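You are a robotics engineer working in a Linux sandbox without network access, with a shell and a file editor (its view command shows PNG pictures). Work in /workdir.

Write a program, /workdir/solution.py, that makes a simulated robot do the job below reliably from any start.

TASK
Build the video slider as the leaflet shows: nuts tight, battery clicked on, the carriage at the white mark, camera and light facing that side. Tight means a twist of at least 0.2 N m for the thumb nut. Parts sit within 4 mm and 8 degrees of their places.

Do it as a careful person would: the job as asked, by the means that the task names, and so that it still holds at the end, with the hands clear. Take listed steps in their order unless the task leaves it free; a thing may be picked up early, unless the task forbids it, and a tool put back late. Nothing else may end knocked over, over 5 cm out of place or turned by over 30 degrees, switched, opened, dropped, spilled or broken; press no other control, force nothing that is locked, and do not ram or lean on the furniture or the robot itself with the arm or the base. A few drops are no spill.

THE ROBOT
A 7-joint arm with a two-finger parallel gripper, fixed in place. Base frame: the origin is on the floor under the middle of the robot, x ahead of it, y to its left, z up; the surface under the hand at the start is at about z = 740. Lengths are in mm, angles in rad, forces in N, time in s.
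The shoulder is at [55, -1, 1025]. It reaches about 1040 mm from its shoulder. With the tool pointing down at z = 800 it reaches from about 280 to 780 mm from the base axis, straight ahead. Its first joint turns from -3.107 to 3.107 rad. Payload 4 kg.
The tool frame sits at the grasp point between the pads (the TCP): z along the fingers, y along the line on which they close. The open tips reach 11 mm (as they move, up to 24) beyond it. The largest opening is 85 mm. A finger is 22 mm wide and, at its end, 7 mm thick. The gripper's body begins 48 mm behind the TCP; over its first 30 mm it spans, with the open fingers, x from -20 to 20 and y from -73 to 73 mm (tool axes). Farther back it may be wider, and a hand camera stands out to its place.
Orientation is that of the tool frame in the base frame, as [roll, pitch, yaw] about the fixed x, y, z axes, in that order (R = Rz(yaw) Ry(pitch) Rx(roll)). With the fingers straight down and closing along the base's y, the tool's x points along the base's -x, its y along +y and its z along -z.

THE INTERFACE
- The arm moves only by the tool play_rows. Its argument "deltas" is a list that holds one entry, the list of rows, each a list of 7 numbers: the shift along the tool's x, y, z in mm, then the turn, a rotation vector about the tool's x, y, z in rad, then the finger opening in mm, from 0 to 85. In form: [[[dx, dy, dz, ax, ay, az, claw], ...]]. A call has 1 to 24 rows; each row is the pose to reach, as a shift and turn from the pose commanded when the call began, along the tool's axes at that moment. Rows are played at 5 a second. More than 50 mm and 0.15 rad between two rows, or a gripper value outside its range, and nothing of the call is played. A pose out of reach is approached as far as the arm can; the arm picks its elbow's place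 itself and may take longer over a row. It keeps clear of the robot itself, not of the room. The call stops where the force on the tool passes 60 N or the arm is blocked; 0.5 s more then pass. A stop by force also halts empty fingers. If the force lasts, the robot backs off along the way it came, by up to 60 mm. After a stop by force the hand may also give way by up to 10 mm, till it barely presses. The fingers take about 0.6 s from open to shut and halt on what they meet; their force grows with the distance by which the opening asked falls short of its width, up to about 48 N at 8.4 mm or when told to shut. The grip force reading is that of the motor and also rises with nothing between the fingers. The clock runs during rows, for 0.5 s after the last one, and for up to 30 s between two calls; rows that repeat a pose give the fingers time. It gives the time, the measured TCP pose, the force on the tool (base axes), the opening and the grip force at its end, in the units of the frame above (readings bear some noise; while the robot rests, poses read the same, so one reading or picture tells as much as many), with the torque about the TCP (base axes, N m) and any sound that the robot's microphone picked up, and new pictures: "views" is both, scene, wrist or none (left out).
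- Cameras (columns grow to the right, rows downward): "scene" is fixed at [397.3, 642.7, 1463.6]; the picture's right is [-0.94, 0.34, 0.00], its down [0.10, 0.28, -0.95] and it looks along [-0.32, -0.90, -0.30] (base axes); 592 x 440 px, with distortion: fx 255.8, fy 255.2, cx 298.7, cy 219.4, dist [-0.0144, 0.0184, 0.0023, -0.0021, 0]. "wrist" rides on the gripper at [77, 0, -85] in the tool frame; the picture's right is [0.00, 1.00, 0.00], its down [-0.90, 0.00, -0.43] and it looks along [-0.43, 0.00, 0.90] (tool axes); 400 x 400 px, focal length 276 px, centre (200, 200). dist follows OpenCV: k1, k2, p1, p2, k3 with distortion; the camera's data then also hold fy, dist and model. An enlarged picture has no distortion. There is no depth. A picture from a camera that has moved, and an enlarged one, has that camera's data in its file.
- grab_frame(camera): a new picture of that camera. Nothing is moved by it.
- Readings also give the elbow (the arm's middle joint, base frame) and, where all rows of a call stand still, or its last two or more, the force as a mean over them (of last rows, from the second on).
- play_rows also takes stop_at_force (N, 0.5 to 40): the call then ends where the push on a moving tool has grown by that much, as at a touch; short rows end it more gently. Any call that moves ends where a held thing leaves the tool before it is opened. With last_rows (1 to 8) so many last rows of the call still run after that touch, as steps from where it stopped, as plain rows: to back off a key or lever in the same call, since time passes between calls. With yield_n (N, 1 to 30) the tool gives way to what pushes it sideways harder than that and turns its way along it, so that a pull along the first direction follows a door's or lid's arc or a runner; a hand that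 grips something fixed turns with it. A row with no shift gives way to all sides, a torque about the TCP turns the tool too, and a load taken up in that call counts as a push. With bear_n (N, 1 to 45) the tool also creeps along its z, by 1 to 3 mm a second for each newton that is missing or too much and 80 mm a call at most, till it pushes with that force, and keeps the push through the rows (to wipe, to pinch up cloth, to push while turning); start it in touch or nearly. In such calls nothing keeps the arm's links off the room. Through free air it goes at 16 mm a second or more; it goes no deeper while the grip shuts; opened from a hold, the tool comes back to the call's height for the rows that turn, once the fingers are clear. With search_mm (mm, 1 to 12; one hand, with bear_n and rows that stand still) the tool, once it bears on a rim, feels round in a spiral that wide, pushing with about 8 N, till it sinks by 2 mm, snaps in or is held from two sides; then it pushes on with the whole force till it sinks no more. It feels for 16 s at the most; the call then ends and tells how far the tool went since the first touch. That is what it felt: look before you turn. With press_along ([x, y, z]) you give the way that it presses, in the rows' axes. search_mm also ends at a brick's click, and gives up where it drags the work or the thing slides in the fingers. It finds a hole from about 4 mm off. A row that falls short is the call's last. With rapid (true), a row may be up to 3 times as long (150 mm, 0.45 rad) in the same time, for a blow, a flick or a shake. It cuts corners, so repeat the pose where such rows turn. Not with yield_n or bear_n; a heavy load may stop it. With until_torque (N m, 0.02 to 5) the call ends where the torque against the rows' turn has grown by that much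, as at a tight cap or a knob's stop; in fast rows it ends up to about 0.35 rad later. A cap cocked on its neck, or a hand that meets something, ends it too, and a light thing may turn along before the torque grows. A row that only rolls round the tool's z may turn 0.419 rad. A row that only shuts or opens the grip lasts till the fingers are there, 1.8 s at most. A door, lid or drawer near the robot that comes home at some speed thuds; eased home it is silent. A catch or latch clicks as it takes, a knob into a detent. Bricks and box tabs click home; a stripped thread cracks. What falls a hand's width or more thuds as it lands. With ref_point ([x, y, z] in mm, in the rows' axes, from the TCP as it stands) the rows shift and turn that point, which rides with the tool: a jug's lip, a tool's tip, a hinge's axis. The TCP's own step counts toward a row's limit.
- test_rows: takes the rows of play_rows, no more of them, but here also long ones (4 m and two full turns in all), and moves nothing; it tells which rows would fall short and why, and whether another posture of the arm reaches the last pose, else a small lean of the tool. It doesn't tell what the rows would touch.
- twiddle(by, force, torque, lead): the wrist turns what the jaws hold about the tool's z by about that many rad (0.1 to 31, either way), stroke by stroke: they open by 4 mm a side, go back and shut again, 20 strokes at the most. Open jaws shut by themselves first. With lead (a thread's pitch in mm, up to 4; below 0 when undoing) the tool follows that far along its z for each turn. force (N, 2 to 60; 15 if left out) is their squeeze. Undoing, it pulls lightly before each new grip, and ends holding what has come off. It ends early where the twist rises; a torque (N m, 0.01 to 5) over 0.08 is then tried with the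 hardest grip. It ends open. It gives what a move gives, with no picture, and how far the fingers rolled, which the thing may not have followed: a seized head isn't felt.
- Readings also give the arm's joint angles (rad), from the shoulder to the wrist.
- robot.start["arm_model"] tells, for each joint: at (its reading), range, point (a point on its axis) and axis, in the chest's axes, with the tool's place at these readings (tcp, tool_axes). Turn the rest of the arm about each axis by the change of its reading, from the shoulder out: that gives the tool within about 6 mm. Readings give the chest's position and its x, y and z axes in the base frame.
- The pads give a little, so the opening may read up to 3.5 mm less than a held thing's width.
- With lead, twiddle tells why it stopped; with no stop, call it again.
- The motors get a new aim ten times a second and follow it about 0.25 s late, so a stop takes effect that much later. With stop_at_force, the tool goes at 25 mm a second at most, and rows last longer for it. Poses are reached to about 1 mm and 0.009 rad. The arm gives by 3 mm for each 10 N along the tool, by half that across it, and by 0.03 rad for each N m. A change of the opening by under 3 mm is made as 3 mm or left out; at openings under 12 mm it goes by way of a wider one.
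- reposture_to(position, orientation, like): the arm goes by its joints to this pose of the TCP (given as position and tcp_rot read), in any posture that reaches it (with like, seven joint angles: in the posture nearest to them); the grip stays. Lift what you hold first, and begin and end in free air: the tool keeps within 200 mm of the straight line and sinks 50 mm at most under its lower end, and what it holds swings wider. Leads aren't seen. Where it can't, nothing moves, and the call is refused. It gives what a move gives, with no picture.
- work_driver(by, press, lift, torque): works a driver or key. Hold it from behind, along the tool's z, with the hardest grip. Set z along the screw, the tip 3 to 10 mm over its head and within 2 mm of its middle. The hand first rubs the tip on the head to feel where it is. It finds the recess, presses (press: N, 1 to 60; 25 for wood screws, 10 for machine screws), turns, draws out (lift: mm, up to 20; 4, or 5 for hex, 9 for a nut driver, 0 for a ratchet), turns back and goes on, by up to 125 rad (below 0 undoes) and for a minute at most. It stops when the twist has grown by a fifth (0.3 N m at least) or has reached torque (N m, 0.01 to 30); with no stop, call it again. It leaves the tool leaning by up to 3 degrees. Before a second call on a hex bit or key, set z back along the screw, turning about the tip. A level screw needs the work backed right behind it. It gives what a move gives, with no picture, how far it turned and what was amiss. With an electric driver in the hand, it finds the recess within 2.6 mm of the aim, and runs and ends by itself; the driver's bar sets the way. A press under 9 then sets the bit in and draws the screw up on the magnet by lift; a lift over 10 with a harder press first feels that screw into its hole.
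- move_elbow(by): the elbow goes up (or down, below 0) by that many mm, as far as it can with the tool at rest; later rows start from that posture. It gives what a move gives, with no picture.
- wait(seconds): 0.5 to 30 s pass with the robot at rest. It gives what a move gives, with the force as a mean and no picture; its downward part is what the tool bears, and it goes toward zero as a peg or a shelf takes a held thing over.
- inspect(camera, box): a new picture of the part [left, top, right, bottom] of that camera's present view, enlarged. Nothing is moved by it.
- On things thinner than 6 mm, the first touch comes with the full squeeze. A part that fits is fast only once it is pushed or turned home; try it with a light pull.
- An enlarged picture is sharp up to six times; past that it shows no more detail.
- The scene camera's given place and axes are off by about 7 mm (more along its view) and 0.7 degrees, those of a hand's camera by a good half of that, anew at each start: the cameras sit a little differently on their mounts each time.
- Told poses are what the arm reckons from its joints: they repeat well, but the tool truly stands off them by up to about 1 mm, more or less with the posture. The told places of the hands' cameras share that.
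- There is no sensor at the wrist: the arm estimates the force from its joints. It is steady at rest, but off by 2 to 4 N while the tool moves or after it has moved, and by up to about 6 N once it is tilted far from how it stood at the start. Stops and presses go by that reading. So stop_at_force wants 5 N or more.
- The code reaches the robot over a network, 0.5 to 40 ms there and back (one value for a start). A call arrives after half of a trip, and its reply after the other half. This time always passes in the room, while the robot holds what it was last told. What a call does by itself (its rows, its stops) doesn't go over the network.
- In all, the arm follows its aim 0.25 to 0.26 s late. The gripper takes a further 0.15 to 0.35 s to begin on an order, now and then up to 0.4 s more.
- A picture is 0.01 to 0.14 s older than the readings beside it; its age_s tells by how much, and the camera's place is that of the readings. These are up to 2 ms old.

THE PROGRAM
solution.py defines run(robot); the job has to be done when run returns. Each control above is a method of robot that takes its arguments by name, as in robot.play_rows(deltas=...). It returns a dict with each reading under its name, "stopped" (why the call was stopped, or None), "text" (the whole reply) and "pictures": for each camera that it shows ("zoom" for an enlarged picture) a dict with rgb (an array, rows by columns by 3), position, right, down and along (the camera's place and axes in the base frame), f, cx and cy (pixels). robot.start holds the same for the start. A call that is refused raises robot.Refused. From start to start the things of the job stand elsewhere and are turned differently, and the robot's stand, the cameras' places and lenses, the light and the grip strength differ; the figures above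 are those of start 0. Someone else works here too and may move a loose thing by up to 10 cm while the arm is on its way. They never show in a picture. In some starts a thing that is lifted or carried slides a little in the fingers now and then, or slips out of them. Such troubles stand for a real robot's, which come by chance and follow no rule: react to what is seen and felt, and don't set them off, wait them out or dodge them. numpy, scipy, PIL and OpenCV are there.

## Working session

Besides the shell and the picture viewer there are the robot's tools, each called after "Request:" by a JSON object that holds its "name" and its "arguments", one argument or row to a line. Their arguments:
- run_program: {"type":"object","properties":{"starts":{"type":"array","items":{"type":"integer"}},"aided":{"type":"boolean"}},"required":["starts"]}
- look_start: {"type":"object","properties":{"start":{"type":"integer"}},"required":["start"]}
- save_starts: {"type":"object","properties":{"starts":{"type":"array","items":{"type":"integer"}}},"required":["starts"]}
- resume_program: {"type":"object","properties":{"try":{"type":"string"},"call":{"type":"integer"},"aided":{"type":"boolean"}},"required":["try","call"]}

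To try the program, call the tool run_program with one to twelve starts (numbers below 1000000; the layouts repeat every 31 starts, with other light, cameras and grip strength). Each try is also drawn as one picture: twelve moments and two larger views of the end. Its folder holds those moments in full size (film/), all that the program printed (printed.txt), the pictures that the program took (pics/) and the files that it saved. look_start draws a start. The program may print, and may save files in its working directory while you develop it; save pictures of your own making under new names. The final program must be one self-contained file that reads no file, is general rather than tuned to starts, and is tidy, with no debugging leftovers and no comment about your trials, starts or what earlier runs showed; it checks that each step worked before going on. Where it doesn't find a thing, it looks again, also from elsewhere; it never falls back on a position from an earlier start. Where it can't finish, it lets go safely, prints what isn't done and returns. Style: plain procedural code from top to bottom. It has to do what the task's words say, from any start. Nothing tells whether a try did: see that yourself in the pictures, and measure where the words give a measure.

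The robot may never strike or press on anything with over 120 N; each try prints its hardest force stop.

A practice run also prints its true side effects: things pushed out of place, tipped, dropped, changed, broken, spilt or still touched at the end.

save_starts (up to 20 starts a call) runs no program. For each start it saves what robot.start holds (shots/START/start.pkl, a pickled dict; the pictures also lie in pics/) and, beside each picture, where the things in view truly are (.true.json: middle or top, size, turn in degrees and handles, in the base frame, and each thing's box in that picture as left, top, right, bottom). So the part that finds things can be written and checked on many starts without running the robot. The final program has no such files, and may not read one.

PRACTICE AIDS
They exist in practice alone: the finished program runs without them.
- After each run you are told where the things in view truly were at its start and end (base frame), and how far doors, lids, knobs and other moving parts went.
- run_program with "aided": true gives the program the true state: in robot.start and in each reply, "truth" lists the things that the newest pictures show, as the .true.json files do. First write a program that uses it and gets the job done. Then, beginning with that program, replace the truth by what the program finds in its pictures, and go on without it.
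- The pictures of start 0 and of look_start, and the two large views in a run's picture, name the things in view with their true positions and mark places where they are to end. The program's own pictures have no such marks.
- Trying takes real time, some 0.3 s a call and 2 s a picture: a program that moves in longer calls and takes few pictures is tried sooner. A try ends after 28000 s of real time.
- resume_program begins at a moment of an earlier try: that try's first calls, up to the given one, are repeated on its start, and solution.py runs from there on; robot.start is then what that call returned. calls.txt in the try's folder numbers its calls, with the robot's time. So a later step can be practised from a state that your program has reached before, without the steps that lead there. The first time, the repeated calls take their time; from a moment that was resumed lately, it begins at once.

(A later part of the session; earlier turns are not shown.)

```bash
cd /workdir && cat src/45_spot.py src/50_look.py
```

```text
# ---------------------------------------------------------------- spotting parts

SURE = 0.55
LONG = 150.0


def patch(radius, step):
    """Level shifts that fill a circle."""
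    line = np.arange(-(radius // step), radius // step + 1) * step
    shifts = np.array(np.meshgrid(line, line, [0.0])).reshape(3, -1).T
    return shifts[norm(shifts, axis=1) <= radius + step / 2]


def turned(kind, stance, step):
    """A stance in all its different turns about the upright through the part's middle."""
    up, middle = stance[2, :3], apply(stance, kind.body.middle) * (1, 1, 0)
    repeats = sum(up @ S[:3, :3] @ up > 0.999 for S in kind.alike)
    reach = norm((apply(stance, kind.body.cloud) - middle)[:, :2], axis=1).max()
    return [pose(turn=Z * a) @ pose(-middle) @ stance for a in spaced(0, TURN / repeats, min(1.3 * step / reach, 0.3))]


def resting(kind, level=BENCH):
    """The different ways in which a part can lie on a level surface."""
    ups = []
    for up in (Z, X, Y, -X, -Y, -Z):
        steady = abs(up) @ (kind.body.high - kind.body.low) < 100
        if steady and not any(other @ S[:3, :3] @ up > 0.99 for other in ups for S in kind.alike):
            ups.append(up)
    return [pose(Z * (level - (kind.body.cloud @ up).min()), swing(up, Z) if up[2] > -1 else X * np.pi) for up in ups]


def righted(kind, T):
    """Of the poses that look like T, the most upright."""
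    return max((T @ S for S in kind.alike), key=lambda U: round(U[2, 2], 6))


def play_of(kind, T):
    """A part that stands as usual is known to be level and at its height."""
    usual = any(abs(T[2, 3] - S[2, 3]) < 2 and T[2, :3] @ S[2, :3] > 0.995 for S in kind.stances)
    return kind.play if usual else LOOSE


def blockers_of(*apart):
    """The known things, but for those, as bodies with poses."""
    return [(t.body, t.T) for t in state.things if t.T is not None and not any(t is other for other in apart)]


def upper_half(body, T):
    points = apply(T, body.cloud[::3])
    return points[points[:, 2] >= np.median(points[:, 2])]


def overlaps(body, T, blockers):
    """Whether the upper half of a body would be inside something else, or just over or under it."""
    middle = apply(T, body.middle)
    points = np.vstack([upper_half(body, T) + rise * Z for rise in (-12, -6, 0, 6)])
    return any(distance(other.solids, apply(inv(U), points)).min() < -3 for other, U in blockers
               if norm(apply(U, other.middle) - middle) < body.radius + other.radius)


def coverage(body, T, pictures, blockers):
    """How much of a body the pictures take in; what shows from one place only counts less."""
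    points, seen = upper_half(body, T)[::2], {}
    for picture in pictures:
        place = tuple(np.round(picture.place))
        seen[place] = seen.get(place, False) | unblocked(picture, points, blockers)
    return np.sqrt(np.minimum(np.sum(list(seen.values()), axis=0) / min(len(seen), 2), 1)).mean()


def settle(kind, T, pictures, blockers, play, reach, turns=()):
    """The best fit of a part within reach of a rough pose, or of other turns of it, as (quality, pose)."""
    body, step = kind.body, max(reach / 6, 1.0)
    middle = apply(T, body.middle) * (1, 1, 0)
    pictures = best_pictures(pictures, apply(T, body.cloud[::7]), 5) if len(pictures) > 5 else pictures
    poses = [pose(middle, Z * a * min(reach / body.radius, 0.3)) @ pose(-middle) @ T for a in np.linspace(-1, 1, 9)]
    poses += [moved(U, middle) for U in turns]
    starts = [T] + [U for _, U in peaks(body, poses, patch(reach, step), pictures, step, 1.9 * step, 3)]
    fits = [fit(body, U, pictures, play, blockers, np.geomspace(1.5 * step, 0.6, 5)) for U in starts]
    found, T = max(((quality(body, U, pictures, blockers), U) for U in fits), key=first)
    if len(kind.alike) == 1 and len(turns):
        U = fit(body, T @ pose(turn=Z * np.pi), pictures, play, blockers)
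        return max((found, T), (quality(body, U, pictures, blockers), U), key=first)
    return found, T


def spot(kind, stances, places, pictures, blockers, keep=6):
    """Where such a part may be, as (quality, pose), the best first. places(step) gives the places to try."""
    step = float(np.clip(kind.body.radius / 16, 3.5, 9))
    places, results = places(step), []
    for stance in stances:
        turns = turned(kind, stance, step)
        for T in search(kind.body, turns, places, step, pictures, keep, blockers):
            found, T = settle(kind, T, pictures, blockers, play_of(kind, T), 12, turns)
            if not overlaps(kind.body, T, blockers):
                results.append((found * coverage(kind.body, T, pictures, blockers), T))
                if results[-1][0] > 0.75:
                    break
    return sorted(results, key=first, reverse=True)


# ---------------------------------------------------------------- looking

def viewfinder(tool):
    picture = frame(tool, state.lens)
    picture.load = apply(tool @ state.hold, state.held.body.cloud) if state.held else None
    return picture


def enlarged(left, top, side):
    box = [int(left), int(top), int(left) + int(side), int(top) + int(side)]
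    return develop(state.robot.inspect(camera='wrist', box=box)['pictures']['zoom'])


def photograph(points=None, margin=0.0):
    """A picture of the hand camera; with points, enlarged until they and the margin just fill it."""
    if points is None:
        return develop(state.robot.grab_frame(camera='wrist')['pictures']['wrist'])
    view = frame(state.tool, state.lens)
    pixels = project(view, np.vstack([points + margin * s * axis for axis in (X, Y, Z) for s in SIDES]))
    low, high = np.clip([pixels.min(axis=0), pixels.max(axis=0)], 0, view.size)
    side = int(np.clip((high - low).max() + 8, view.size / 5, view.size))
    return enlarged(*np.clip((low + high - side) / 2, 0, view.size - side), side)


def past_load(picture):
    """The same picture, with what the hand holds blanked out."""
    return SimpleNamespace(**{**vars(picture), 'load': viewfinder(picture.tool).load, 'cache': {}})


def aimed(target, side, span, twist):
    """The pose of the tool that shows the target clear of the fingers, from that side and distance."""
    T = tool_pose(target, swing(-Z, -side), twist) @ pose(turn=0.2 * Y)
    T[:3, 3] = target + side * span - T[:3, :3] @ state.mount[:3, 3]
    return T


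def viewpoint(points, side, span, apart=()):
    """A free pose of the tool that shows the points, as nearly as may be from that side and distance."""
    target, others = points.mean(axis=0), blockers_of(state.held, *apart)
    points = points[::len(points) // 40 + 1]
    twist, inward = attitude(state.aim, state.roll)[6], -bearing(azimuth(target))
    options = []
    for lean in (0, 0.25, 0.5, 0.8, 1.2, -0.25):
        for stretch in (1, 1.35, 0.8):
            for other in (twist, *np.linspace(-2.4, 2.4, 13)):
                T = aimed(target, unit(side + lean * inward), span * stretch, other)
                options.append((strain(T) + abs(lean) + 1.5 * abs(stretch - 1) + 0.1 * abs(other - twist), T))

    def drawbacks(T):
        seen = unblocked(viewfinder(T), points, others).mean()
        return 3 * (1 - seen) if room(T) > 25 and min(lowest(*item) for item in carried(T)) > BENCH + 80 else np.inf

    cost, T = cheapest(options, drawbacks)
    if T is None:
        raise Trouble('there is no place to look from')
    return T


def close_views(part, T, margin=25.0, turn=0.0):
    """Pictures of a part at that pose from two sides; of a long one, at each of its ends."""
    points, pictures = part.body.cloud, []
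    if part.body.radius > LONG:
        regions = [(points[points[:, 0] * s > part.body.high[0] - 40], 0.55, yaw_of(T)) for s in SIDES]
    else:
        regions = [(points, 0.4, azimuth(T[:3, 3]) + TURN / 4)]
    for region, slant, angle in sorted(regions, key=lambda entry: norm(apply(T, entry[0][0]) - state.tool[:3, 3])):
        region, across = apply(T, region), bearing(angle + turn)
        span = 175 + 1.3 * norm(region - region.mean(axis=0), axis=1).max()
        nearer = np.sign((state.tool[:3, 3] - region.mean(axis=0)) @ across + 1e-6)
        for s in (nearer, -nearer):
            travel(viewpoint(region, unit(Z + slant * s * across), span, [part]))
            pictures.append(past_load(photograph(region, margin)))
    return pictures


def wide_views():
    """The whole view, and its two halves beyond the fingers enlarged."""
    size = len(state.lens['rgb'])
    return [past_load(p) for p in (photograph(), enlarged(0, 0, 0.6 * size), enlarged(0.4 * size, 0, 0.6 * size))]


def look_around(place):
    """Pictures of the bench about a place, from three sides."""
    points, pictures = place * (1, 1, 0) + Z * BENCH + patch(120, 60), []
    for angle in azimuth(place) + np.array([1.2, np.pi, -1.2]):
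        travel(viewpoint(points, unit(Z + 0.3 * bearing(angle)), 380, state.things))
        pictures += wide_views()
    return pictures


def sweep(twist):
    """Pictures of all the bench that the arm can reach."""
    pictures = []
    start = np.sign(wrap(azimuth(state.tool[:3, 3]) - state.ahead) + 1e-6)
    for k, angle in enumerate(state.ahead + start * np.linspace(1.05, -1.05, 15)):
        radius, lean = ((740, 0.27), (470, 0.0))[k % 2]
        place = state.shoulder * (1, 1, 0) + radius * bearing(angle) + Z * BENCH
        travel(aimed(place, unit(Z - lean * bearing(angle)), 420, twist))
        pictures += wide_views()
    return pictures


def whole_bench(step):
    places = patch(980, step)
    wanted = (norm(places, axis=1) > 200) & (places @ bearing(state.ahead) > 0.25 * norm(places, axis=1))
    return places[wanted] + state.shoulder * (1, 1, 0)


def near(place, radius):
    return lambda step: place * (1, 1, 0) + patch(radius, step)


# ---------------------------------------------------------------- finding

def thing(name, T=None):
    """A thing in the room. Once it is built in, it has a host and a seat in the host's frame."""
    return SimpleNamespace(name=name, kind=KINDS[name], body=KINDS[name].body, T=T, host=None, seat=None)


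def shift(part, T):
    """Notes a new pose of a part, and takes along what is built onto it."""
    for other in state.things:
        if other.host is part:
            shift(other, T @ inv(part.T) @ other.T)
    part.T = T


def examine(part, guess):
    """Looks closely whether the part is about there. If so, notes its pose and gives the pictures."""
    kind, others = part.kind, blockers_of(part, state.held)
    guess = righted(kind, guess)
    pictures = close_views(part, guess)
    starts = [guess] if play_of(kind, guess) is LOOSE else []
    if guess[2, 2] > 0.95 and guess[2, 3] < BENCH + 30:
        starts += [pose((*guess[:2, 3], S[2, 3]), yaw_of(guess) * Z) for S in kind.stances]
    results = []
    for T in starts:
        turns = turned(kind, T, 3.5) if part.body.radius < LONG and not part.host else ()
        results.append(settle(kind, T, pictures, others, play_of(kind, T), 14, turns))
    found, T = max(results, key=lambda result: result[0] - 0.05 * (play_of(kind, result[1]) is LOOSE))
    log_fit('examine', part, found, T, pictures, others, [r[0] for r in results])
    elsewhere = part.T is None or norm(T[:3, 3] - part.T[:3, 3]) > 20
    if found < SURE or elsewhere and found < 0.8 and overlaps(part.body, T, others):
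        return []
    shift(part, T)
    return pictures


def guesses(part):
    """Where a part may be: where it was, then near there, then anywhere on the bench."""
    def spotted(stances, places, pictures):
        found = spot(part.kind, stances, places, pictures, blockers_of(part, state.held))
        log('spotted', part.name, [(round(q, 2), T[:3, 3].round()) for q, T in found[:4]])
        return [T for q, T in found[:3] if q > 0.33]

    tumbled = resting(part.kind)
    if part.T is not None:
        yield part.T
        place = apply(part.T, part.body.middle)
        pictures = look_around(place)
        yield from spotted(part.kind.stances + tumbled[1:], near(place, 170), pictures)
    for twist in (TURN / 4, -TURN / 4):
        pictures = sweep(twist)
        yield from spotted(part.kind.stances, whole_bench, pictures)
        yield from spotted(tumbled[1:], whole_bench, pictures)


def locate(part):
    for guess in guesses(part):
        pictures = examine(part, guess)
        if pictures:
            return pictures
    raise Trouble(f'the {part.name} cannot be found')


def calibrate(carriage):
    """Finds how the hand camera sits on its mount, and its colour cast, from views of the carriage."""
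    body, T = carriage.body, carriage.T
    middle, sightings, greys = apply(T, body.middle), [], []
    way = 1 if state.roll > 0 else -1
    for twist, span, angle, slant in ((2.3, 300, 0, 0), (1.4, 280, 2.6, 0.4), (0.5, 380, 0.6, 0.3),
                                      (-0.4, 280, 2.8, 0.35), (-1.3, 300, -0.7, 0.35), (-2.2, 280, 3.8, 0.3)):
        poses = [aimed(middle, unit(Z + share * slant * bearing(azimuth(middle) + way * angle)), span, way * twist)
                 for share in (1, 0.5, 0)]
        travel(next((U for U in poses if strain(U) < 2), poses[-1]))
        picture = photograph(apply(T, body.cloud), 20)
        found, U = settle(carriage.kind, T, [picture], (), (15, 15, 10, 0.03, 0.03, 0.2), 24)
        log_fit('calibrate', carriage, found, U, [picture], ())
        if found > SURE:
            sightings.append((picture, inv(camera_of(picture)) @ U))
        pixels = picture.smooth[::5, ::5].reshape(-1, 3)
        greys.append(pixels[(pixels.min(axis=1) > np.maximum(0.7 * pixels.max(axis=1), 60)) & (pixels.max(axis=1) < 240)])
    if len(sightings) < 4:
        return False
    stiffness = np.diag(1 / np.square([20, 20, 0.3, 0.002, 0.002, 0.3, 4, 4, 6, 0.01, 0.01, 0.01]))
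    change = np.zeros(12)
    for _ in range(3):
        normal, pull = stiffness.copy(), -stiffness @ change
        for picture, sighting in sightings:
            camera = camera_of(picture)
            seen, across, gap, weight = edge_terms(body, camera @ sighting, picture, 0.7)
            points = apply(T @ inv(camera @ sighting), seen)
            slopes = np.hstack([across, np.cross(points - middle - change[:3], across), -across @ camera[:3, :3],
                                -np.cross(points - camera[:3, 3], across) @ camera[:3, :3]])
            normal += slopes.T @ (slopes * weight[:, None])
            pull += slopes.T @ (weight * (gap + ((seen - points) * across).sum(axis=1)))
        change += np.linalg.solve(normal, pull)
        T = pose(middle + change[:3], change[3:6]) @ pose(-middle) @ carriage.T
        state.mount = NOMINAL_MOUNT @ pose(change[6:9], change[9:])
    carriage.T = T
    state.cast = np.median(np.sqrt(3) * unit(np.vstack(greys)), axis=0).astype(np.float32)
    log('mount', change[6:9], change[9:] * 1000, 'cast', state.cast)
    return True


def find_carriage():
    """Looks round for the blue carriage, which is easy to tell even before the camera is calibrated."""
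    kind, first_look = KINDS['carriage'], azimuth(state.tool[:3, 3])
    for angle in first_look + np.array([0, 0.5, -0.5, 1, -1, 0.25, -0.25, 0.75, -0.75, 1.5, -1.5]):
        place = state.shoulder * (1, 1, 0) + 500 * bearing(angle) + Z * BENCH
        travel(aimed(place, Z, 440, np.clip(state.roll, -2.3, 2.3)))
        pictures = [photograph()]
        turns = turned(kind, kind.stances[0], 7)
        for T in search(kind.body, turns, near(place, 280)(7), 7, pictures, 2):
            found, T = settle(kind, T, pictures, (), (20, 20, 10, 0.03, 0.03, 0.3), 16, turns)
            carriage = thing('carriage', pose((*T[:2, 3], BENCH), Z * yaw_of(T)))
            log_fit('first', carriage, found, T, pictures, ())
            if found > SURE and coverage(kind.body, T, pictures, ()) > 0.9 and calibrate(carriage):
                return carriage
    raise Trouble('the carriage cannot be found')


def find_leaflet(base, pictures):
    """The leaflet leans behind the base and faces the robot. The hand has to keep clear of it."""
    kind = KINDS['leaflet']
    turns = [pose(Z * (BENCH + 2), Z * (state.ahead - TURN / 4 + a)) @ pose(turn=1.05 * X) for a in spaced(-1, 1, 0.05)]
    places = near(base.T[:3, 3] + 120 * bearing(state.ahead), 160)(9)
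    found = [settle(kind, T, pictures, blockers_of(), LEANING, 12) for T in search(kind.body, turns, places, 9, pictures, 4)]
    log('leaflet', [(round(q, 2), T[:3, 3].round()) for q, T in found])
    return [thing('leaflet', T) for q, T in sorted(found, key=first)[-1:] if q > SURE]


def pick_out(part, pictures):
    """Notes where a part shows in pictures of the whole bench. In doubt it is looked at closely."""
    stands = [t for t in state.things if t.name == 'stand' and t.T is not None and part.name in ('post', 'filter')]
    for places in [near(t.T[:3, 3], 80) for t in stands] + [whole_bench]:
        found = spot(part.kind, part.kind.stances, places, pictures, blockers_of(), 8)
        log('survey', part.name, [(round(q, 2), T[:3, 3].round()) for q, T in found[:3]])
        if found and found[0][0] > 0.65 and part.body.radius < LONG:
            part.T = found[0][1]
        if part.T is not None or any(examine(part, T) for q, T in found[:3] if q > 0.3):
            return


def survey():
    """Finds all the things of the job."""
    state.things.clear()
    state.things.append(find_carriage())
    state.ahead = azimuth(state.things[0].T[:3, 3])
    pictures = sweep(np.copysign(TURN / 4, state.roll))
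    log_fit('overview', state.things[0], 0, state.things[0].T, pictures, ())
    for name, kind in list(KINDS.items())[1:]:
        for _ in range(kind.count):
            part = thing(name)
            pick_out(part, pictures)
            state.things.append(part)
            if name == 'base':
                if part.T is None:
                    locate(part)
                state.things += find_leaflet(part, pictures)
    feet = np.vstack([apply(T, body.cloud)[:, :2] for body, T in blockers_of()])
    state.work_area = cv2.convexHull(feet.astype(np.float32))[:, 0]
```

```bash
cd /workdir && cat src/60_handle.py src/70_job.py
```

```text
# ---------------------------------------------------------------- choosing a grip

def ways_to_hold(kind):
    """Poses of the tool in a part's frame, as (cost, grip, pose)."""
    for g in kind.grips:
        for angle in np.arange(24) * TURN / 24:
            z = np.cos(angle) * np.roll(g.across, 1) + np.sin(angle) * np.roll(g.across, 2)
            for y in (g.across, -g.across):
                for rank, depth in enumerate(g.depths):
                    T = pose(g.middle + z * (depth - tip_of(g.width)))
                    T[:3, :3] = np.column_stack([np.cross(y, z), y, z])
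                    yield g.cost + 0.3 * rank, g, T


def crowding(T, width, opening, others):
    """How tight it is for the hand to open and shut at that pose; endless where it would touch."""
    cost = 0.0
    for shape in (hand(width), hand(opening)):
        for body, least, wanted in ((shape.pads, 1.0, 3.5), (shape.rest, 2.0, 9.0)):
            gap = min(gap_to(body, T, others), lowest(body, T) - BENCH)
            cost += np.inf if gap < least else 0.6 * (max(wanted - gap, 0) / (wanted - least)) ** 2
    return cost


def clutter(places, pictures):
    """For places on the bench, how far the pictures agree that something unknown lies there."""
    votes, views, others = np.zeros(len(places)), np.full(len(places), 0.3), blockers_of(state.held)
    for picture in pictures:
        seen, pixels = unblocked(picture, places, others), project(picture, places)
        tinted = sample(colour_masks(picture), pixels) >> COLOURS.index('grey') & 1 == 0
        votes += seen & (tinted | (sample(edge_mask(picture), pixels) > 0))
        views += seen
    return votes / views


def plan_grip(part, targets, lift, steepest, pictures):
    """The best way to take a part from where it lies to one of the target poses, or None."""
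    others = blockers_of(part)
    sources = np.array([part.T @ S for S in part.kind.alike])

    def ends(poses, hold, limit, lift):
        tools = poses @ hold
        tilts = np.arccos(np.clip(-tools[:, 2, 2], -1, 1))
        return [(max(strain(T), strain(moved(T, lift * Z))) + 1.5 * tilt ** 2 + 6 * T[2, 1] ** 2, U)
                for U, T, tilt in zip(poses, tools, tilts) if tilt < limit and abs(T[2, 1]) < 0.55]

    def taking(T, g, spare):
        tips = apply(T, hand(g.width + spare).pads.cloud) * (1, 1, 0) + Z * BENCH
        snug = distance(hand(g.width).rest.solids, apply(inv(T) @ part.T, part.body.cloud)).min() < -0.5
        return np.inf if snug else crowding(T, g.width, g.width + spare, others) + 2 * clutter(tips, pictures).mean()

    def tightness(way):
        g, hold = way.grip, way.hold
        cost, way.target = cheapest(way.puts, lambda U: crowding(U @ hold, g.width, g.width + 7, others))
        if cost == np.inf:
            return cost
        takes = [(c + extra, (U, spare)) for c, U in way.takes for spare, extra in ((15, 0), (8, 0.4))]
        more, way.take = cheapest(takes, lambda take: taking(take[0] @ hold, g, take[1]))
        return cost + more - way.ease

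    options = []
    for cost, g, hold in ways_to_hold(part.kind):
        puts = ends(np.array(targets), hold, steepest, lift)
        takes = ends(sources, hold, 1.15, 25) if puts else []
        if takes:
            ease = min(takes, key=first)[0] + min(puts, key=first)[0]
            options.append((cost + ease, SimpleNamespace(grip=g, hold=hold, takes=takes, puts=puts, ease=ease)))
    cost, way = cheapest(options, tightness)
    log_plan(part, cost, way)
    return way


# ---------------------------------------------------------------- taking a part

def refit(part, play, points, margin):
    """Checks a part in one new picture of the points, and notes its pose."""
    pictures, others = [past_load(photograph(points, margin))], blockers_of(part, state.held)
    T = fit(part.body, part.T, pictures, play, others)
    found = support(part.body, T, pictures, others)
    log_fit('refit', part, found.edges, T, pictures, others, found.shown, (inv(part.T) @ T)[:3, 3])
    if found.shown > 0.1 and (found.edges < 0.35 or found.colours < 0.25):
        raise Trouble(f'the {part.name} is no longer where it was')
    shift(part, T)


def squared(hold, g):
    """A part's pose in the tool frame, once the pads have centred it and lie flat on it."""
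    middle, across = apply(hold, g.middle), hold[:3, :3] @ g.across
    return pose(middle * (1, 0, 1), swing(across, Y * np.sign(across[1]))) @ pose(-middle) @ hold


def gripping():
    return state.opening > max(state.held.width - 4, 0.6)


def check_grip():
    if not gripping():
        raise Trouble(f'the {state.held.name} has slipped out')


def take(part, way):
    g, (source, spare) = way.grip, way.take
    shift(part, source)
    rise = apply(source, part.body.cloud)[:, 2].max() + 9 - lowest(hand(g.width + spare).pads, source @ way.hold)
    set_claw(g.width + spare)
    travel(within_reach(moved(source @ way.hold, rise * Z)))
    steady = (1.0, 1.0, 0.2, 0.002, 0.002, 0.02) if part.body.radius < LONG else (0.1, 0.1, 0.1, 1e-4, 1e-4, 1e-4)
    refit(part, steady, apply(part.T, part.body.cloud), 8)
    if glide(part.T @ way.hold, stop_at_force=9)['stopped']:
        glide(moved(state.aim, rise * Z))
        raise Trouble(f'the fingers met something at the {part.name}')
    trim()
    set_claw(g.width - part.kind.squeeze)
    log('grip', part.name, 'opening', state.opening, 'width', g.width)
    if not g.width - 4.5 < state.opening < g.width + 2 or state.opening < 0.6:
        set_claw(g.width + spare)
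        glide(moved(state.aim, rise * Z))
        raise Trouble(f'the fingers missed the {part.name}')
    state.held, state.hold, part.width, part.grip = part, squared(inv(state.tool) @ part.T, g), g.width, g
    look_at_hold()
    glide(within_reach(moved(state.aim, 24 * Z)), 40, 0)
    check_grip()


def measure_hold(picture):
    """Notes how the part sits in the fingers. It may have slid down between the pads, or, less likely, any way."""
    part, others = state.held, blockers_of(state.held)
    if part.body.radius > LONG:
        return
    down = unit(-picture.tool[2, :3] * (1, 0, 1))
    about = picture.tool @ pose(apply(state.hold, part.grip.middle), swing(Z, down))
    results = []
    for doubt, reach, play in ((0.0, 1.5, (0.3, 0.2, 0.3, 0.004, 0.008, 0.004)),
                               (0.15, 8, (0.05, 0.2, 5, 0.004, 0.003, 0.004)),
                               (0.3, 6, (4, 0.3, 4, 0.006, 0.15, 0.006))):
        T = fit(part.body, picture.tool @ state.hold, [picture], play, others, np.geomspace(reach, 0.4, 9), about)
        results.append((support(part.body, T, [picture], others).edges - doubt, T))
    log_hold(picture, results)
    state.hold = inv(picture.tool) @ max(results, key=first)[1]


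def look_at_hold():
    measure_hold(photograph(apply(state.tool @ state.hold, state.held.body.cloud), 9))


# ---------------------------------------------------------------- setting a part down

def over(target, height):
    """The pose of the tool that holds the part that high over its target."""
    return moved(target, height * Z) @ inv(state.hold)


def height_over(target):
    return (state.tool @ state.hold)[2, 3] - target[2, 3]


def let_go(spare=7.0):
    """Eases off the push, opens the fingers a little and draws them up."""
    part = state.held
    glide(moved(state.aim, max(state.tool[2, 3] - state.aim[2, 3] - 0.7, 0) * Z), 30)
    part.T, state.held = state.tool @ state.hold, None
    set_claw(max(part.width + spare, 12))
    rise = apply(part.T, part.body.cloud)[:, 2].max() + 10 - lowest(hand(state.opening).pads, state.tool)
    glide(within_reach(moved(state.aim, rise * Z)), 50, 0)


def sight_seat(host, seat, entry):
    """Measures the held part and its host in the same picture. Gives the seat's pose, or None if it is gone."""
    part, mouth = state.held, (host.T @ seat)[:3, 3] + entry * Z
    about = apply(host.T, host.body.cloud)
    about = about[norm(about - mouth, axis=1) < 55]
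    picture = photograph(np.vstack([about, apply(state.tool @ state.hold, part.body.cloud)]), 4)
    measure_hold(picture)
    others = blockers_of(host, part) + [(part.body, picture.tool @ state.hold)]
    T = fit(host.body, host.T, [picture], (1.0, 1.0, 0.1, 0.001, 0.001, 0.001), others, about=pose(mouth))
    found = support(host.body, T, [picture], others)
    log_fit('host', host, found.edges, T, [picture], others, found.shown, apply(T @ inv(host.T), mouth) - mouth)
    if found.shown > 0.05 and found.edges > 0.5:
        return T @ seat
    return host.T @ seat if found.shown < 0.1 else None


def lower(target, entry):
    """Lowers the held part into its seat. Where it lands on the rim, it is lifted and tried a little aside."""
    aside = [0 * X] + [radius * bearing(k * stride * TURN / count)
                       for radius, count, stride in ((0.9, 5, 2), (1.8, 11, 3)) for k in range(count)]
    for offset in aside:
        goal = moved(target, offset)
        glide(over(goal, entry + 2.5), 50, 2)
        trim()
        log_miss('above', goal)
        glide(over(goal, entry - 4.5), 12, stop_at_force=12)
        log_miss('landed', goal)
        before = entry
        while before > 2 and height_over(target) < before - 1.2 and gripping():
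            before = height_over(target)
            glide(over(goal, -3), 35, stop_at_force=14)
            log_miss('pushed', goal)
        check_grip()
        if height_over(target) < np.clip(entry - 5, min(2, 0.55 * entry), 9):
            return
        glide(over(goal, max(entry, height_over(target)) + 2.5), 30, 0)
        look_at_hold()
    raise Trouble(f'the {state.held.name} does not go in')


def set_in(host, seat, turn, entry):
    """Takes the held part to its seat on the host. turn is the one of its like poses that it goes in with."""
    travel(within_reach(over(host.T @ seat @ turn, entry + 20)))
    check_grip()
    target = sight_seat(host, seat, entry)
    if target is None:
        locate(host)
        target = host.T @ seat
        travel(within_reach(over(target @ turn, entry + 20)))
        look_at_hold()
    lower(target @ turn, entry)
    let_go()


def free_spots(count=3, cell=4.0):
    """The roomiest places on the bench among the things of the job, within easy reach."""
    middle = state.shoulder * (1, 1, 0) + 480 * bearing(state.ahead) + BENCH * Z
    line = np.arange(-220, 220, cell)
    places = middle + np.array(np.meshgrid(line, line, [0.0])).reshape(3, -1).T
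    free = np.zeros((len(line), len(line)), np.uint8)
    cv2.fillConvexPoly(free, np.round((state.work_area - places[0, :2]) / cell).astype(np.int32), 1)
    taken = clutter(places, look_around(middle)) > 0.45
    for body, T in blockers_of(state.held):
        outline = cv2.convexHull(np.round((apply(T, body.cloud) - places[0])[:, :2] / cell).astype(np.int32))
        cv2.fillConvexPoly(free, outline, 0)
    space = cell * cv2.distanceTransform(np.pad(free & ~taken.reshape(free.shape), 1), cv2.DIST_L2, 5)[1:-1, 1:-1]
    merit = np.minimum(space.ravel(), 80) - 0.1 * abs(norm((places - state.shoulder)[:, :2], axis=1) - 500)
    spots = []
    for _ in range(count):
        spots.append(places[merit.argmax()])
        log('spot', spots[-1], space.ravel()[merit.argmax()])
        merit[norm(places - spots[-1], axis=1) < 30] = -np.inf
    return spots


def poses_on_bench(part, stances):
    return [pose(spot * (1, 1, 0), angle * Z) @ pose(-apply(stance, part.body.middle) * (1, 1, 0)) @ stance
            for spot in free_spots() for stance in stances for angle in state.ahead + np.arange(12) * TURN / 12]


def set_down(target):
    travel(within_reach(over(target, 20)))
    check_grip()
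    look_at_hold()
    glide(over(target, -1.5), 25, stop_at_force=14)
    let_go()


# ---------------------------------------------------------------- nuts and the battery

def twist_after(angle):
    """Turns the tool clockwise, and reads the twist against it."""
    return play([state.aim @ pose(turn=angle * Z)] * 3)['torque'][2]


def reach_round(nut):
    """Puts the open fingers round a nut on its stud, with room for the wrist to turn."""
    set_claw(40)
    travel(tool_pose(nut.T[:3, 3] + (4.5 + tip_of(26)) * Z, (0, 0, 0), 1.5))


def tighten(nut):
    """Runs a nut down its stud, then turns it on in small steps until the twist is well over what is asked."""
    for _ in range(3):
        reach_round(nut)
        set_claw(22)
        glide(moved(state.aim, -1.2 * Z))
        for _ in range(5):
            reply = note(state.robot.twiddle(by=16, lead=1.0, torque=0.35))
            state.aim, state.claw = state.tool, state.opening
            log('twiddle', reply['fingers rolled'], reply['stopped'], state.tool[:3, 3] - nut.T[:3, 3])
            if reply['stopped']:
                break
        if not in_seat(nut, moved(nut.seat, -THREAD * Z)):
            continue
        reach_round(nut)
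        free = np.mean([twist_after(0.1) for _ in range(4)])
        set_claw(0)
        twists = [0.0]
        while len(twists) < 6 or len(twists) < 14 and np.mean(twists[-2:]) < 1.9 * TIGHT:
            twists.append(twist_after(0.12) - free)
        log('twists', free, twists)
        set_claw(40)
        glide(moved(state.aim, 25 * Z), 50, 0)
        if np.sort(twists)[-2] > 1.3 * TIGHT:
            return
    raise Trouble('the nut does not get tight')


def click_on(battery):
    """Presses on the battery with the shut finger tips, harder and harder until it clicks."""
    if state.clicked:
        return
    top = apply(battery.T, battery.body.high[2] * Z)
    lean = np.cross(bearing(azimuth(top)), Z)
    poses = [(tilt, tool_pose(top, tilt * lean, yaw_of(battery.T) - azimuth(top) + half) @ pose(-tip_of(0) * Z))
             for tilt in (0, 0.1, 0.2, 0.3) for half in (0, np.pi)]
    touch = min(((strain(moved(T, 15 * Z)) + 8 * tilt, T) for tilt, T in poses), key=first)[1]
    set_claw(0)
    travel(moved(touch, 15 * Z))
    for depth in np.arange(2, 42, 2.5):
        force = glide(moved(touch, -depth * Z), 20)['wrist_force']
        log('press', depth, force, state.tool[2, 3] - touch[2, 3])
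        if state.clicked or norm(force) > 50:
            break
    glide(moved(touch, 15 * Z), 30)
    if not state.clicked:
        battery.host = None
        raise Trouble('the battery does not click')


# ---------------------------------------------------------------- the job

TIGHT = 0.2
THREAD = 6.5


def step(name, host, place, entry, finish=None):
    """A part, what it goes onto, its seat there, how far over the seat they first meet, and what makes it fast."""
    return SimpleNamespace(name=name, host=host, seat=pose(place), entry=entry, finish=finish)


STEPS = {
    'right saddle': step('saddle', 'base', (STUD_X, 0, 12.3), 48.2),
    'left saddle': step('saddle', 'base', (-STUD_X, 0, 12.3), 48.2),
    'back rod': step('rod', 'base', (0, ROD_Y, 32.6), 13),
    'front rod': step('rod', 'base', (0, -ROD_Y, 32.6), 13),
    'right clamp': step('clamp', 'base', (STUD_X, 0, 33.8), 26.7),
    'left clamp': step('clamp', 'base', (-STUD_X, 0, 33.8), 26.7),
    'right nut': step('nut', 'base', (STUD_X, 0, 49.2 + THREAD), 4.8, tighten),
    'left nut': step('nut', 'base', (-STUD_X, 0, 49.2 + THREAD), 4.8, tighten),
    'carriage': step('carriage', 'base', (0, 0, 34.3), 6),
    'level': step('level', 'carriage', (-48, 0, 21.2), 4.2),
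    'riser': step('riser', 'carriage', (0, 0, 17.9), 7.5),
    'drive': step('drive', 'carriage', (46, 0, 10), 15.4),
    'left post': step('post', 'carriage', (-80, 0, 9.9), 15.5),
    'right post': step('post', 'carriage', (80, 0, 9.9), 15.5),
    'camera': step('camera', 'riser', (0, 0, 24.4), 7.6),
    'light': step('light', 'right post', (0, 0, 54.1), 15.9),
    'microphone': step('microphone', 'left post', (0, 0, 54.3), 15.7),
    'battery': step('battery', 'camera', (0, 0, 44.5), 3, click_on),
    'filter': step('filter', 'light', (0, -15.2, 8), 35.8),
    'windscreen': step('windscreen', 'microphone', (0, 0, 29.6), 30.2),
}


def named(name):
    return [t for t in state.things if t.name == name]


def in_seat(part, seat):
    """Looks from two sides, and in doubt from two more, whether a part sits in that seat of its host."""
    host, others = part.host, blockers_of(part)
    for turn in (0, 1):
        pictures = close_views(part, host.T @ seat, turn=turn)
        H = fit(host.body, host.T, pictures, (1, 1, 0.1, 1e-4, 1e-4, 1e-4), blockers_of(host))
        if quality(host.body, H, pictures, blockers_of(host)) > SURE:
            shift(host, H)
        wanted = host.T @ seat
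        T = fit(part.body, wanted, pictures, (3, 3, 3, 0.02, 0.02, 0.05), others)
        found, error = quality(part.body, T, pictures, others), inv(wanted) @ T
        log_fit('seated', part, found, T, pictures, others, error[:3, 3], (turn_of(error) * 1000).round())
        if found > 0.5 and norm(apply(error, part.body.middle) - part.body.middle) < 2.6 and norm(turn_of(error)) < 0.1:
            part.T = fit(part.body, wanted, pictures, (2, 2, 0.2, 0.001, 0.001, 0.03), others)
            return True
    return False


def fetch(part, targets, lift):
    """Takes a part so that it can go to one of the targets, and gives that target.

    A part that lies too far off or on its side is first stood on a free spot of the bench.
    """
    stances = resting(part.kind)
    for _ in range(4):
        pictures = locate(part)
        way = plan_grip(part, targets, lift, 0.6, pictures)
        if way:
            take(part, way)
            return way.target
        spots = poses_on_bench(part, stances)
        upright = [T for T in spots if T[2, 2] > 0.9]
        sideways = [T for T in spots if abs(T[2, 2]) < 0.1]
        way = plan_grip(part, upright, 20, 1.15, pictures) or plan_grip(part, sideways, 20, 1.15, pictures)
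        if not way:
            break
        take(part, way)
        set_down(way.target)
    raise Trouble(f'the {part.name} cannot be gripped')


def build_in(part, job):
    host = state.built[job.host]
    if part.host is None:
        if part.name == 'carriage':
            locate(host)
        target = fetch(part, [host.T @ job.seat @ S for S in part.kind.alike], job.entry + 10)
        state.clicked = False
        set_in(host, job.seat, inv(host.T @ job.seat) @ target, job.entry)
        part.host, part.seat = host, job.seat
        if not in_seat(part, job.seat):
            part.host = None
            raise Trouble(f'the {part.name} does not sit in its place')
    if job.finish:
        job.finish(part)


def free_hand():
    """After trouble: stands what the hand still holds on the bench, or notes where it fell."""
    part = state.held
    if part:
        play([state.aim] * 3)
    if part and not gripping():
        part.T, state.held = state.tool @ state.hold, None
        part.T = moved(part.T, (BENCH - lowest(part.body, part.T)) * Z)
    elif part:
        glide(within_reach(moved(state.aim, 20 * Z)), 40, 0)
        poses = [T @ S for T in poses_on_bench(part, resting(part.kind)[:1]) for S in part.kind.alike]
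        options = [(strain(over(T, 0)) + 3 * over(T, 0)[2, 2], T) for T in poses]
        target = cheapest(options, lambda T: crowding(over(T, 0), part.width, part.width + 7, blockers_of(part)))[1]
        set_down(min(options, key=first)[1] if target is None else target)


def insist(action, *arguments, tries=5):
    """Tries an action until it works; tells whether it did."""
    for _ in range(tries):
        try:
            free_hand()
            action(*arguments)
            return True
        except (Trouble, state.robot.Refused) as trouble:
            print(f'Trouble: {trouble}.')
            log('TROUBLE', trouble)
    return False


def withdraw():
    travel(state.home)


def begin(robot):
    start = robot.start
    chest = np.array(start['chest position']), np.array(start['chest axes'])
    vars(state).update(robot=robot, lens=start['pictures']['wrist'], mount=NOMINAL_MOUNT, camera_gaps=[],
                       cast=np.ones(3, np.float32), things=[], built={}, held=None, hold=None, claw=85.0, clicked=False,
                       shoulder=chest[0] + np.array([*start['arm_model']['point'][0][:2], 0]) @ chest[1])
    note(start)
    state.aim = state.home = state.tool
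    log_begin()


def run(robot):
    begin(robot)
    if state.things or insist(survey, tries=2):
        state.built['base'] = named('base')[0]
        for title, job in STEPS.items():
            if title in state.built:
                continue
            log_mark(title)
            part = min((t for t in named(job.name) if t.host is None), key=lambda t: t.T is None)
            if not insist(build_in, part, job):
                break
            state.built[title] = part
    log_mark('end')
    insist(withdraw)
    missing = [title for title in STEPS if title not in state.built]
    print('Not done: ' + ', '.join(missing) + '.' if missing else 'The slider is built.')
```

```bash
cd /workdir && cat dev/devlog.py dev/sum.py dev/lg.sh dev/show.py dev/off.py dev/build.py dev/ed.py; ls tmp dev runs/017_start5 | head -80
```

```text
# ======================= development only
import pickle, time, traceback, os
np.set_printoptions(suppress=True, precision=2, linewidth=220)
DEV = SimpleNamespace(calls=0, time=0.0, records=[], truth={}, last=None, t0=time.time(), n=0, pics=0)


class Counting:
    def __init__(self, robot):
        self.robot, self.start, self.Refused = robot, robot.start, robot.Refused

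    def __getattr__(self, name):
        def call(**kw):
            r = getattr(self.robot, name)(**kw)
            DEV.calls += 1
            DEV.time = r.get('time', DEV.time) or DEV.time
            DEV.last = r if 'wrist_force' in r else DEV.last
            DEV.pics += len(r.get('pictures') or ())
            if r.get('truth'): DEV.truth = r['truth']
            if 'sound' in r['text'].lower() or 'hear' in r['text'].lower(): log('SOUND', {k: v for k, v in r.items() if 'sound' in k or 'hear' in k} or r['text'])
            return r
        return call


def fmt(v):
    if isinstance(v, (float, np.floating)): return f'{v:.2f}'
    if isinstance(v, np.ndarray): return '[' + ' '.join(f'{x:.2f}'.rstrip('0').rstrip('.') for x in v.ravel()) + ']'
    if isinstance(v, (list, tuple)): return '(' + ' '.join(fmt(x) for x in v) + ')'
    return str(v)


def log(*a):
    with open('log.txt', 'a') as f: print(f'#{DEV.calls} {DEV.time:.0f}s', *[fmt(v) for v in a], file=f)


def log_stop(reply, options):
    if reply['stopped'] and not options: log('STOP', reply['stopped'], reply['text'])


def log_picture(p):
    p.call, p.index, p.folder = DEV.calls, DEV.pics - 1, os.getcwd()


def brief(p):
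    return {k: v for k, v in vars(p).items() if k not in ('smooth', 'cache')}


def name_of(body):
    return next(n for n, k in KINDS.items() if k.body is body)


def true_error(part, T):
    names = {'base': 'slider base', 'rod': 'slider rod', 'camera': 'mini camera'}
    m = apply(T, part.body.middle)
    e = [m - t['centre'] for t in DEV.truth if names.get(part.name, part.name) in t['name']]
    return min(e, key=norm) if e else ''


def log_fit(tag, part, found, T, pictures, others, *more, quiet=False):
    DEV.n += 1
    with open('fits.pkl', 'ab') as f:
        pickle.dump(dict(n=DEV.n, tag=tag, name=part.name, q=found, T=T, before=part.T, pictures=[brief(p) for p in pictures], mount=state.mount,
                         cast=state.cast, others=[(name_of(b), U) for b, U in others]), f)
    if not quiet: log(f'fit{DEV.n}', tag, part.name, 'q', found, T[:3, 3].round(1), *more, true_error(part, T))


def log_hold(picture, results):
    def d(V):
        H = inv(picture.tool) @ V; m = state.held.grip.middle
        return (apply(H, m) - apply(state.hold, m)).round(1), round(turn_of(H @ inv(state.hold))[1] * 1000)
    best = int(np.argmax([r[0] for r in results]))
    log_fit('hold', state.held, *results[best], [picture], blockers_of(state.held), quiet=True)
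    log(f'fit{DEV.n} hold', 'SLID' if best else 'firm', state.held.name, *[x for q, T in results for x in (q, *d(T), '|')], 'true', tool_error(picture))


def tool_error(picture):
    e = true_error(state.held, picture.tool @ state.hold)
    return e if isinstance(e, str) else (-e @ picture.tool[:3, :3]).round(1)


def log_plan(part, cost, way):
    if way is None: return log('plan', part.name, 'none')
    A, B = way.take[0] @ way.hold, way.target @ way.hold
    log('plan', part.name, 'cost', cost, 'width', way.grip.width, 'spare', way.take[1], 'tcp', way.hold[:3, 3], 'tilt', np.arccos(min(1, -A[2, 2])), np.arccos(min(1, -B[2, 2])),
        'roll', posture(A).roll, posture(B).roll, 'stretch', round(posture(A).stretch), round(posture(B).stretch))


def log_miss(tag, goal, reply=None):
    E = inv(goal) @ state.tool @ state.hold
    log(tag, E[:3, 3], (turn_of(E) * 1000).round(), 'F', DEV.last['wrist_force'], 'op', state.opening, (reply['stopped'] or '')[:60] if reply else '')


def log_truth(part):
    pass


def log_mark(tag):
    log('=====', tag, f'real {time.time() - DEV.t0:.0f} cpu {time.process_time():.0f}')
    index = {id(t): k for k, t in enumerate(state.things)}
    snap = dict(calls=DEV.calls, mount=state.mount, cast=state.cast, gaps=state.camera_gaps, ahead=state.ahead, claw=state.claw, aim=state.aim,
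                things=[(t.name, t.T, index.get(id(t.host)), t.seat) for t in state.things], built={k: index[id(t)] for k, t in state.built.items()},
                overview=[brief(p) for p in getattr(state, 'overview', [])], extra={k: getattr(state, k) for k in ('work_area', 'home') if hasattr(state, k)})
    pickle.dump(snap, open(f'state_{DEV.calls}.pkl', 'wb'))


def log_begin():
    if RESUME:
        snap = pickle.loads(RESUME)
        vars(state).update(mount=snap['mount'], cast=snap['cast'], camera_gaps=snap['gaps'], ahead=snap['ahead'], claw=snap['claw'], aim=snap['aim'], **snap['extra'])
        state.things = [thing(n, T) for n, T, _, _ in snap['things']]
        for t, (_, _, h, seat) in zip(state.things, snap['things']):
            t.host, t.seat = None if h is None else state.things[h], seat
        state.overview = []
        for m in snap.get('overview', []):
            files = sorted((f for f in os.listdir(m['folder'] + '/pics') if f.endswith('.png') and not f.startswith('000_')), key=lambda f: int(f.split('_')[0]))
            state.overview.append(SimpleNamespace(**m, cache={}, smooth=cv2.GaussianBlur(cv2.imread(m['folder'] + '/pics/' + files[m['index']])[..., ::-1].astype(np.float32), (0, 0), .8)))
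        state.built = {k: state.things[i] for k, i in snap['built'].items()}


plain_run = run


def run(robot):
    robot = Counting(robot)
    if RESUME:
        DEV.calls = pickle.loads(RESUME)['calls']; DEV.pics = len(robot.start.get('pictures') or ())
        robot.start = {'arm_model': {'point': [[60, 0, 0]]}, **robot.start, 'pictures': robot.grab_frame(camera='wrist')['pictures']}
    try:
        (experiment if 'experiment' in globals() else plain_run)(robot)
    except Exception:
        log('CRASH', traceback.format_exc())
        print('CRASH', traceback.format_exc()[-300:])
"""sum.py RUN : one line per step and start"""
import sys,glob,re
for d in sorted(glob.glob(f'/workdir/runs/{int(sys.argv[1]):03d}_*'),key=lambda d:int(d.split('start')[1])):
    try: L=open(d+'/log.txt').read().split('\n')
    except FileNotFoundError: print(d,'no log'); continue
    out=[]; cur=None; n=0; notes=[]
    def flush():
        if cur and (n>1 or notes): out.append(f"  {cur}: "+(f'{n} taps ' if n>1 else '')+' | '.join(notes))
    for l in L:
        w=l.split(' ',2)
        if len(w)<3: continue
        t=w[2]
        if t.startswith('====='): flush(); cur=w[0]+' '+t[6:].split(' real')[0]; n=0; notes=[]; last=l
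        elif t.startswith('above'): n+=1
        elif t.startswith(('TROUBLE','CRASH','SOUND')): notes.append(w[0]+' '+t[:110].replace("SOUND {'heard': ",'')); cur=cur or 'survey'
        elif t.startswith('spot '): notes += [] if notes[-1:]==['staged'] else ['staged']
        elif ' hold SLID' in t: notes.append(t)
        elif t.startswith('twists'):
            v=[float(x) for x in re.findall(r'-?\d+\.\d+',t)][1:]
            if sum(v[-2:])/2<0.38: notes.append(t)
        else:
            m=re.match(r'(fit\d+) (seated|examine) (\w+) q (\S+)',t)
            if m and float(m[4])<0.68: notes.append(' '.join(m.groups()))
    flush()
    try: p=open(d+'/printed.txt').read().strip().split('\n')[-1][:60]
    except FileNotFoundError: p='(running)'
    print(d.split('/')[-1],p,'|',last if cur and cur!='survey' else ''); print('\n'.join(out))
#!/bin/bash
# lg.sh RUN START FROM TO [grep]
awk -v a=$3 -v b=$4 '{n=substr($1,2)+0} n>=a && n<=b' /workdir/runs/$(printf %03d $1)_start$2/log.txt | grep -E "${5:-.}" | cut -d' ' -f1,3- | cut -c1-${W:-190}
exec(open('/workdir/dev/off.py').read())
# show.py RUN:START n1,n2-n3 [cols] [scale] [raw]
run=folder(sys.argv[1]); R=records(run); ims=[]; sc=float(sys.argv[4]) if sys.argv[4:] else 1
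for a in sys.argv[2].split(','):
    a=a.split('-')
    for n in range(int(a[0]),int(a[-1])+1):
        if n not in R or R[n]['tag']=='overview': continue
        r=R[n]; pics,others=revive(run,r)
        for p in pics:
            im=overlay(p,[] if sys.argv[5:] else [(KINDS[r['name']].body,r['T'])],sc,others)
            cv2.putText(im,f"{n} {r['tag']} {r['name']} {r['q']:.2f}",(2,12),0,.45,(0,255,255),1); ims.append(im)
grid(ims,int(sys.argv[3]) if sys.argv[3:] else 4)
import pickle,json,glob,time,sys
for f in sorted(glob.glob('/workdir/src/*.py')): exec(compile(open(f).read(),f,'exec'))
log_picture=lambda *a:None
np.set_printoptions(suppress=True,precision=2,linewidth=200)
TRUE={'slider base':'base','rod saddle':'saddle','slider rod':'rod','rod clamp':'clamp','carriage':'carriage','bubble level':'level','camera riser':'riser','mini camera':'camera','accessory post':'post','memory drive':'drive','microphone':'microphone','windscreen':'windscreen','cube light':'light'}
def load(path):
    state.camera_gaps=[]; state.mount=NOMINAL_MOUNT.copy(); state.opening=85; state.cast=np.ones(3,np.float32); out=[]; state.things={}; state.held=None
    for p in pickle.load(open(path,'rb')):
        state.tool=p['T']; q=develop(p); q.tag=p['tag']; out.append(q)
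    return out
def overlay(pic,items,scale=1,blockers=()):
    im=cv2.resize(getattr(pic,'rgb',pic.smooth).astype(np.uint8)[...,::-1].copy(),None,fx=scale,fy=scale,interpolation=cv2.INTER_CUBIC)
    for body,T in items:
        P=visible_edges(body,T,pic,blockers)[0]
        if len(P):
            for u in project(pic,P): cv2.circle(im,tuple(int(((v+.5)*scale-.5)*16) for v in u),9,(0,255,0),-1,cv2.LINE_AA,4)
    return im
def grid(ims,cols,fn='/workdir/tmp/a.png'):
    ims=list(ims)
    while len(ims)%cols: ims.append(ims[0]*0)
    cv2.imwrite(fn,np.vstack([np.hstack(ims[i:i+cols]) for i in range(0,len(ims),cols)]))

def folder(a):
    a=a.split(':'); return glob.glob(f'/workdir/runs/{int(a[0]):03d}_'+('start'+a[1] if a[1:] else '*'))[0]
def records(run):
    out={}
    with open(run+'/fits.pkl','rb') as f:
        while True:
            try: r=pickle.load(f)
            except EOFError: return out
            out[r['n']]=r
def revive(run,r,offset=None):
    """pictures, blockers of a record"""
    state.mount=r['mount']; state.cast=r['cast']; pics=[]
    for m in r['pictures']:
        p=SimpleNamespace(**m,cache={}); f=sorted((f for f in glob.glob(m.get('folder',run)+'/pics/*.png') if '/000_' not in f),key=lambda f:int(f.split('/')[-1].split('_')[0]))[m['index']]
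        p.rgb=cv2.imread(f)[...,::-1]; p.smooth=cv2.GaussianBlur(p.rgb.astype(np.float32),(0,0),.8); pics.append(p)
    return pics,[(KINDS[n].body,U) for n,U in r['others']]
log=lambda *a:print(*a)
for _n in 'log_fit log_hold log_plan log_miss log_stop'.split(): globals()[_n]=lambda *a,**k:None
"""build.py [final] [resume=runs/.../state_N.pkl] [exp=file]"""
import sys,glob,re,pickle
opt=dict(a.split('=') if '=' in a else (a,1) for a in sys.argv[1:])
s=''.join(open(f).read() for f in sorted(glob.glob('/workdir/src/*.py')))
if 'final' in opt:
    s=''.join(l for l in s.splitlines(True) if not re.match(r'\s*log(_\w+)?\(',l))
else:
    s+='\nRESUME = '+(repr(open(opt['resume'],'rb').read()) if 'resume' in opt else 'None')+'\n'+open('/workdir/dev/devlog.py').read()
    if 'exp' in opt: s+='\n'+open(opt['exp']).read()
compile(s,'solution.py','exec'); open('/workdir/solution.py','w').write(s); print(len(s.splitlines()),'lines')
def sub(path, a, b):
    path='/workdir/'+path; s=open(path).read(); assert s.count(a)>=1, (path,a); open(path,'w').write(s.replace(a,b,1))
def swap(path, name, text):
    """replace a top-level function"""
    import re
    path='/workdir/'+path; s=open(path).read(); a=s.index(f'\ndef {name}(')+1
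    m=re.search(r'\n\n\n(?=\S)',s[a:]); b=a+m.start()+1 if m else len(s)
    open(path,'w').write(s[:a]+text.strip('\n')+'\n'+s[b:] if text.strip() else s[:a]+s[b+2:])
dev:
build.py
devlog.py
e1.py
e2.py
e3.py
ed.py
geometry0.py
lg.sh
measure.py
measure2.py
mont.py
off.py
show.py
sum.py
t1.py
t2.py
t3.py
t4.py
tags.py
xlib.py

runs/017_start5:
calls.txt
film
film.png
fits.pkl
log.txt
pics
printed.txt
solution.py
state_109.pkl
state_159.pkl
state_183.pkl
state_222.pkl
state_262.pkl
state_289.pkl
state_314.pkl
state_372.pkl
state_426.pkl
state_460.pkl
state_486.pkl
state_511.pkl
state_544.pkl
state_569.pkl
state_594.pkl
state_620.pkl
state_647.pkl
state_727.pkl

tmp:
a.png
b.png
c.png
m.py
meas.pkl
meas2.pkl
mem.txt
o1.txt
o2.txt
ps.txt
scene.png
things0.pkl
things1.pkl
things11.pkl
things13.pkl
things15.pkl
things18.pkl
things3.pkl
things7.pkl
things8.pkl
things9.pkl
wrist.png
```

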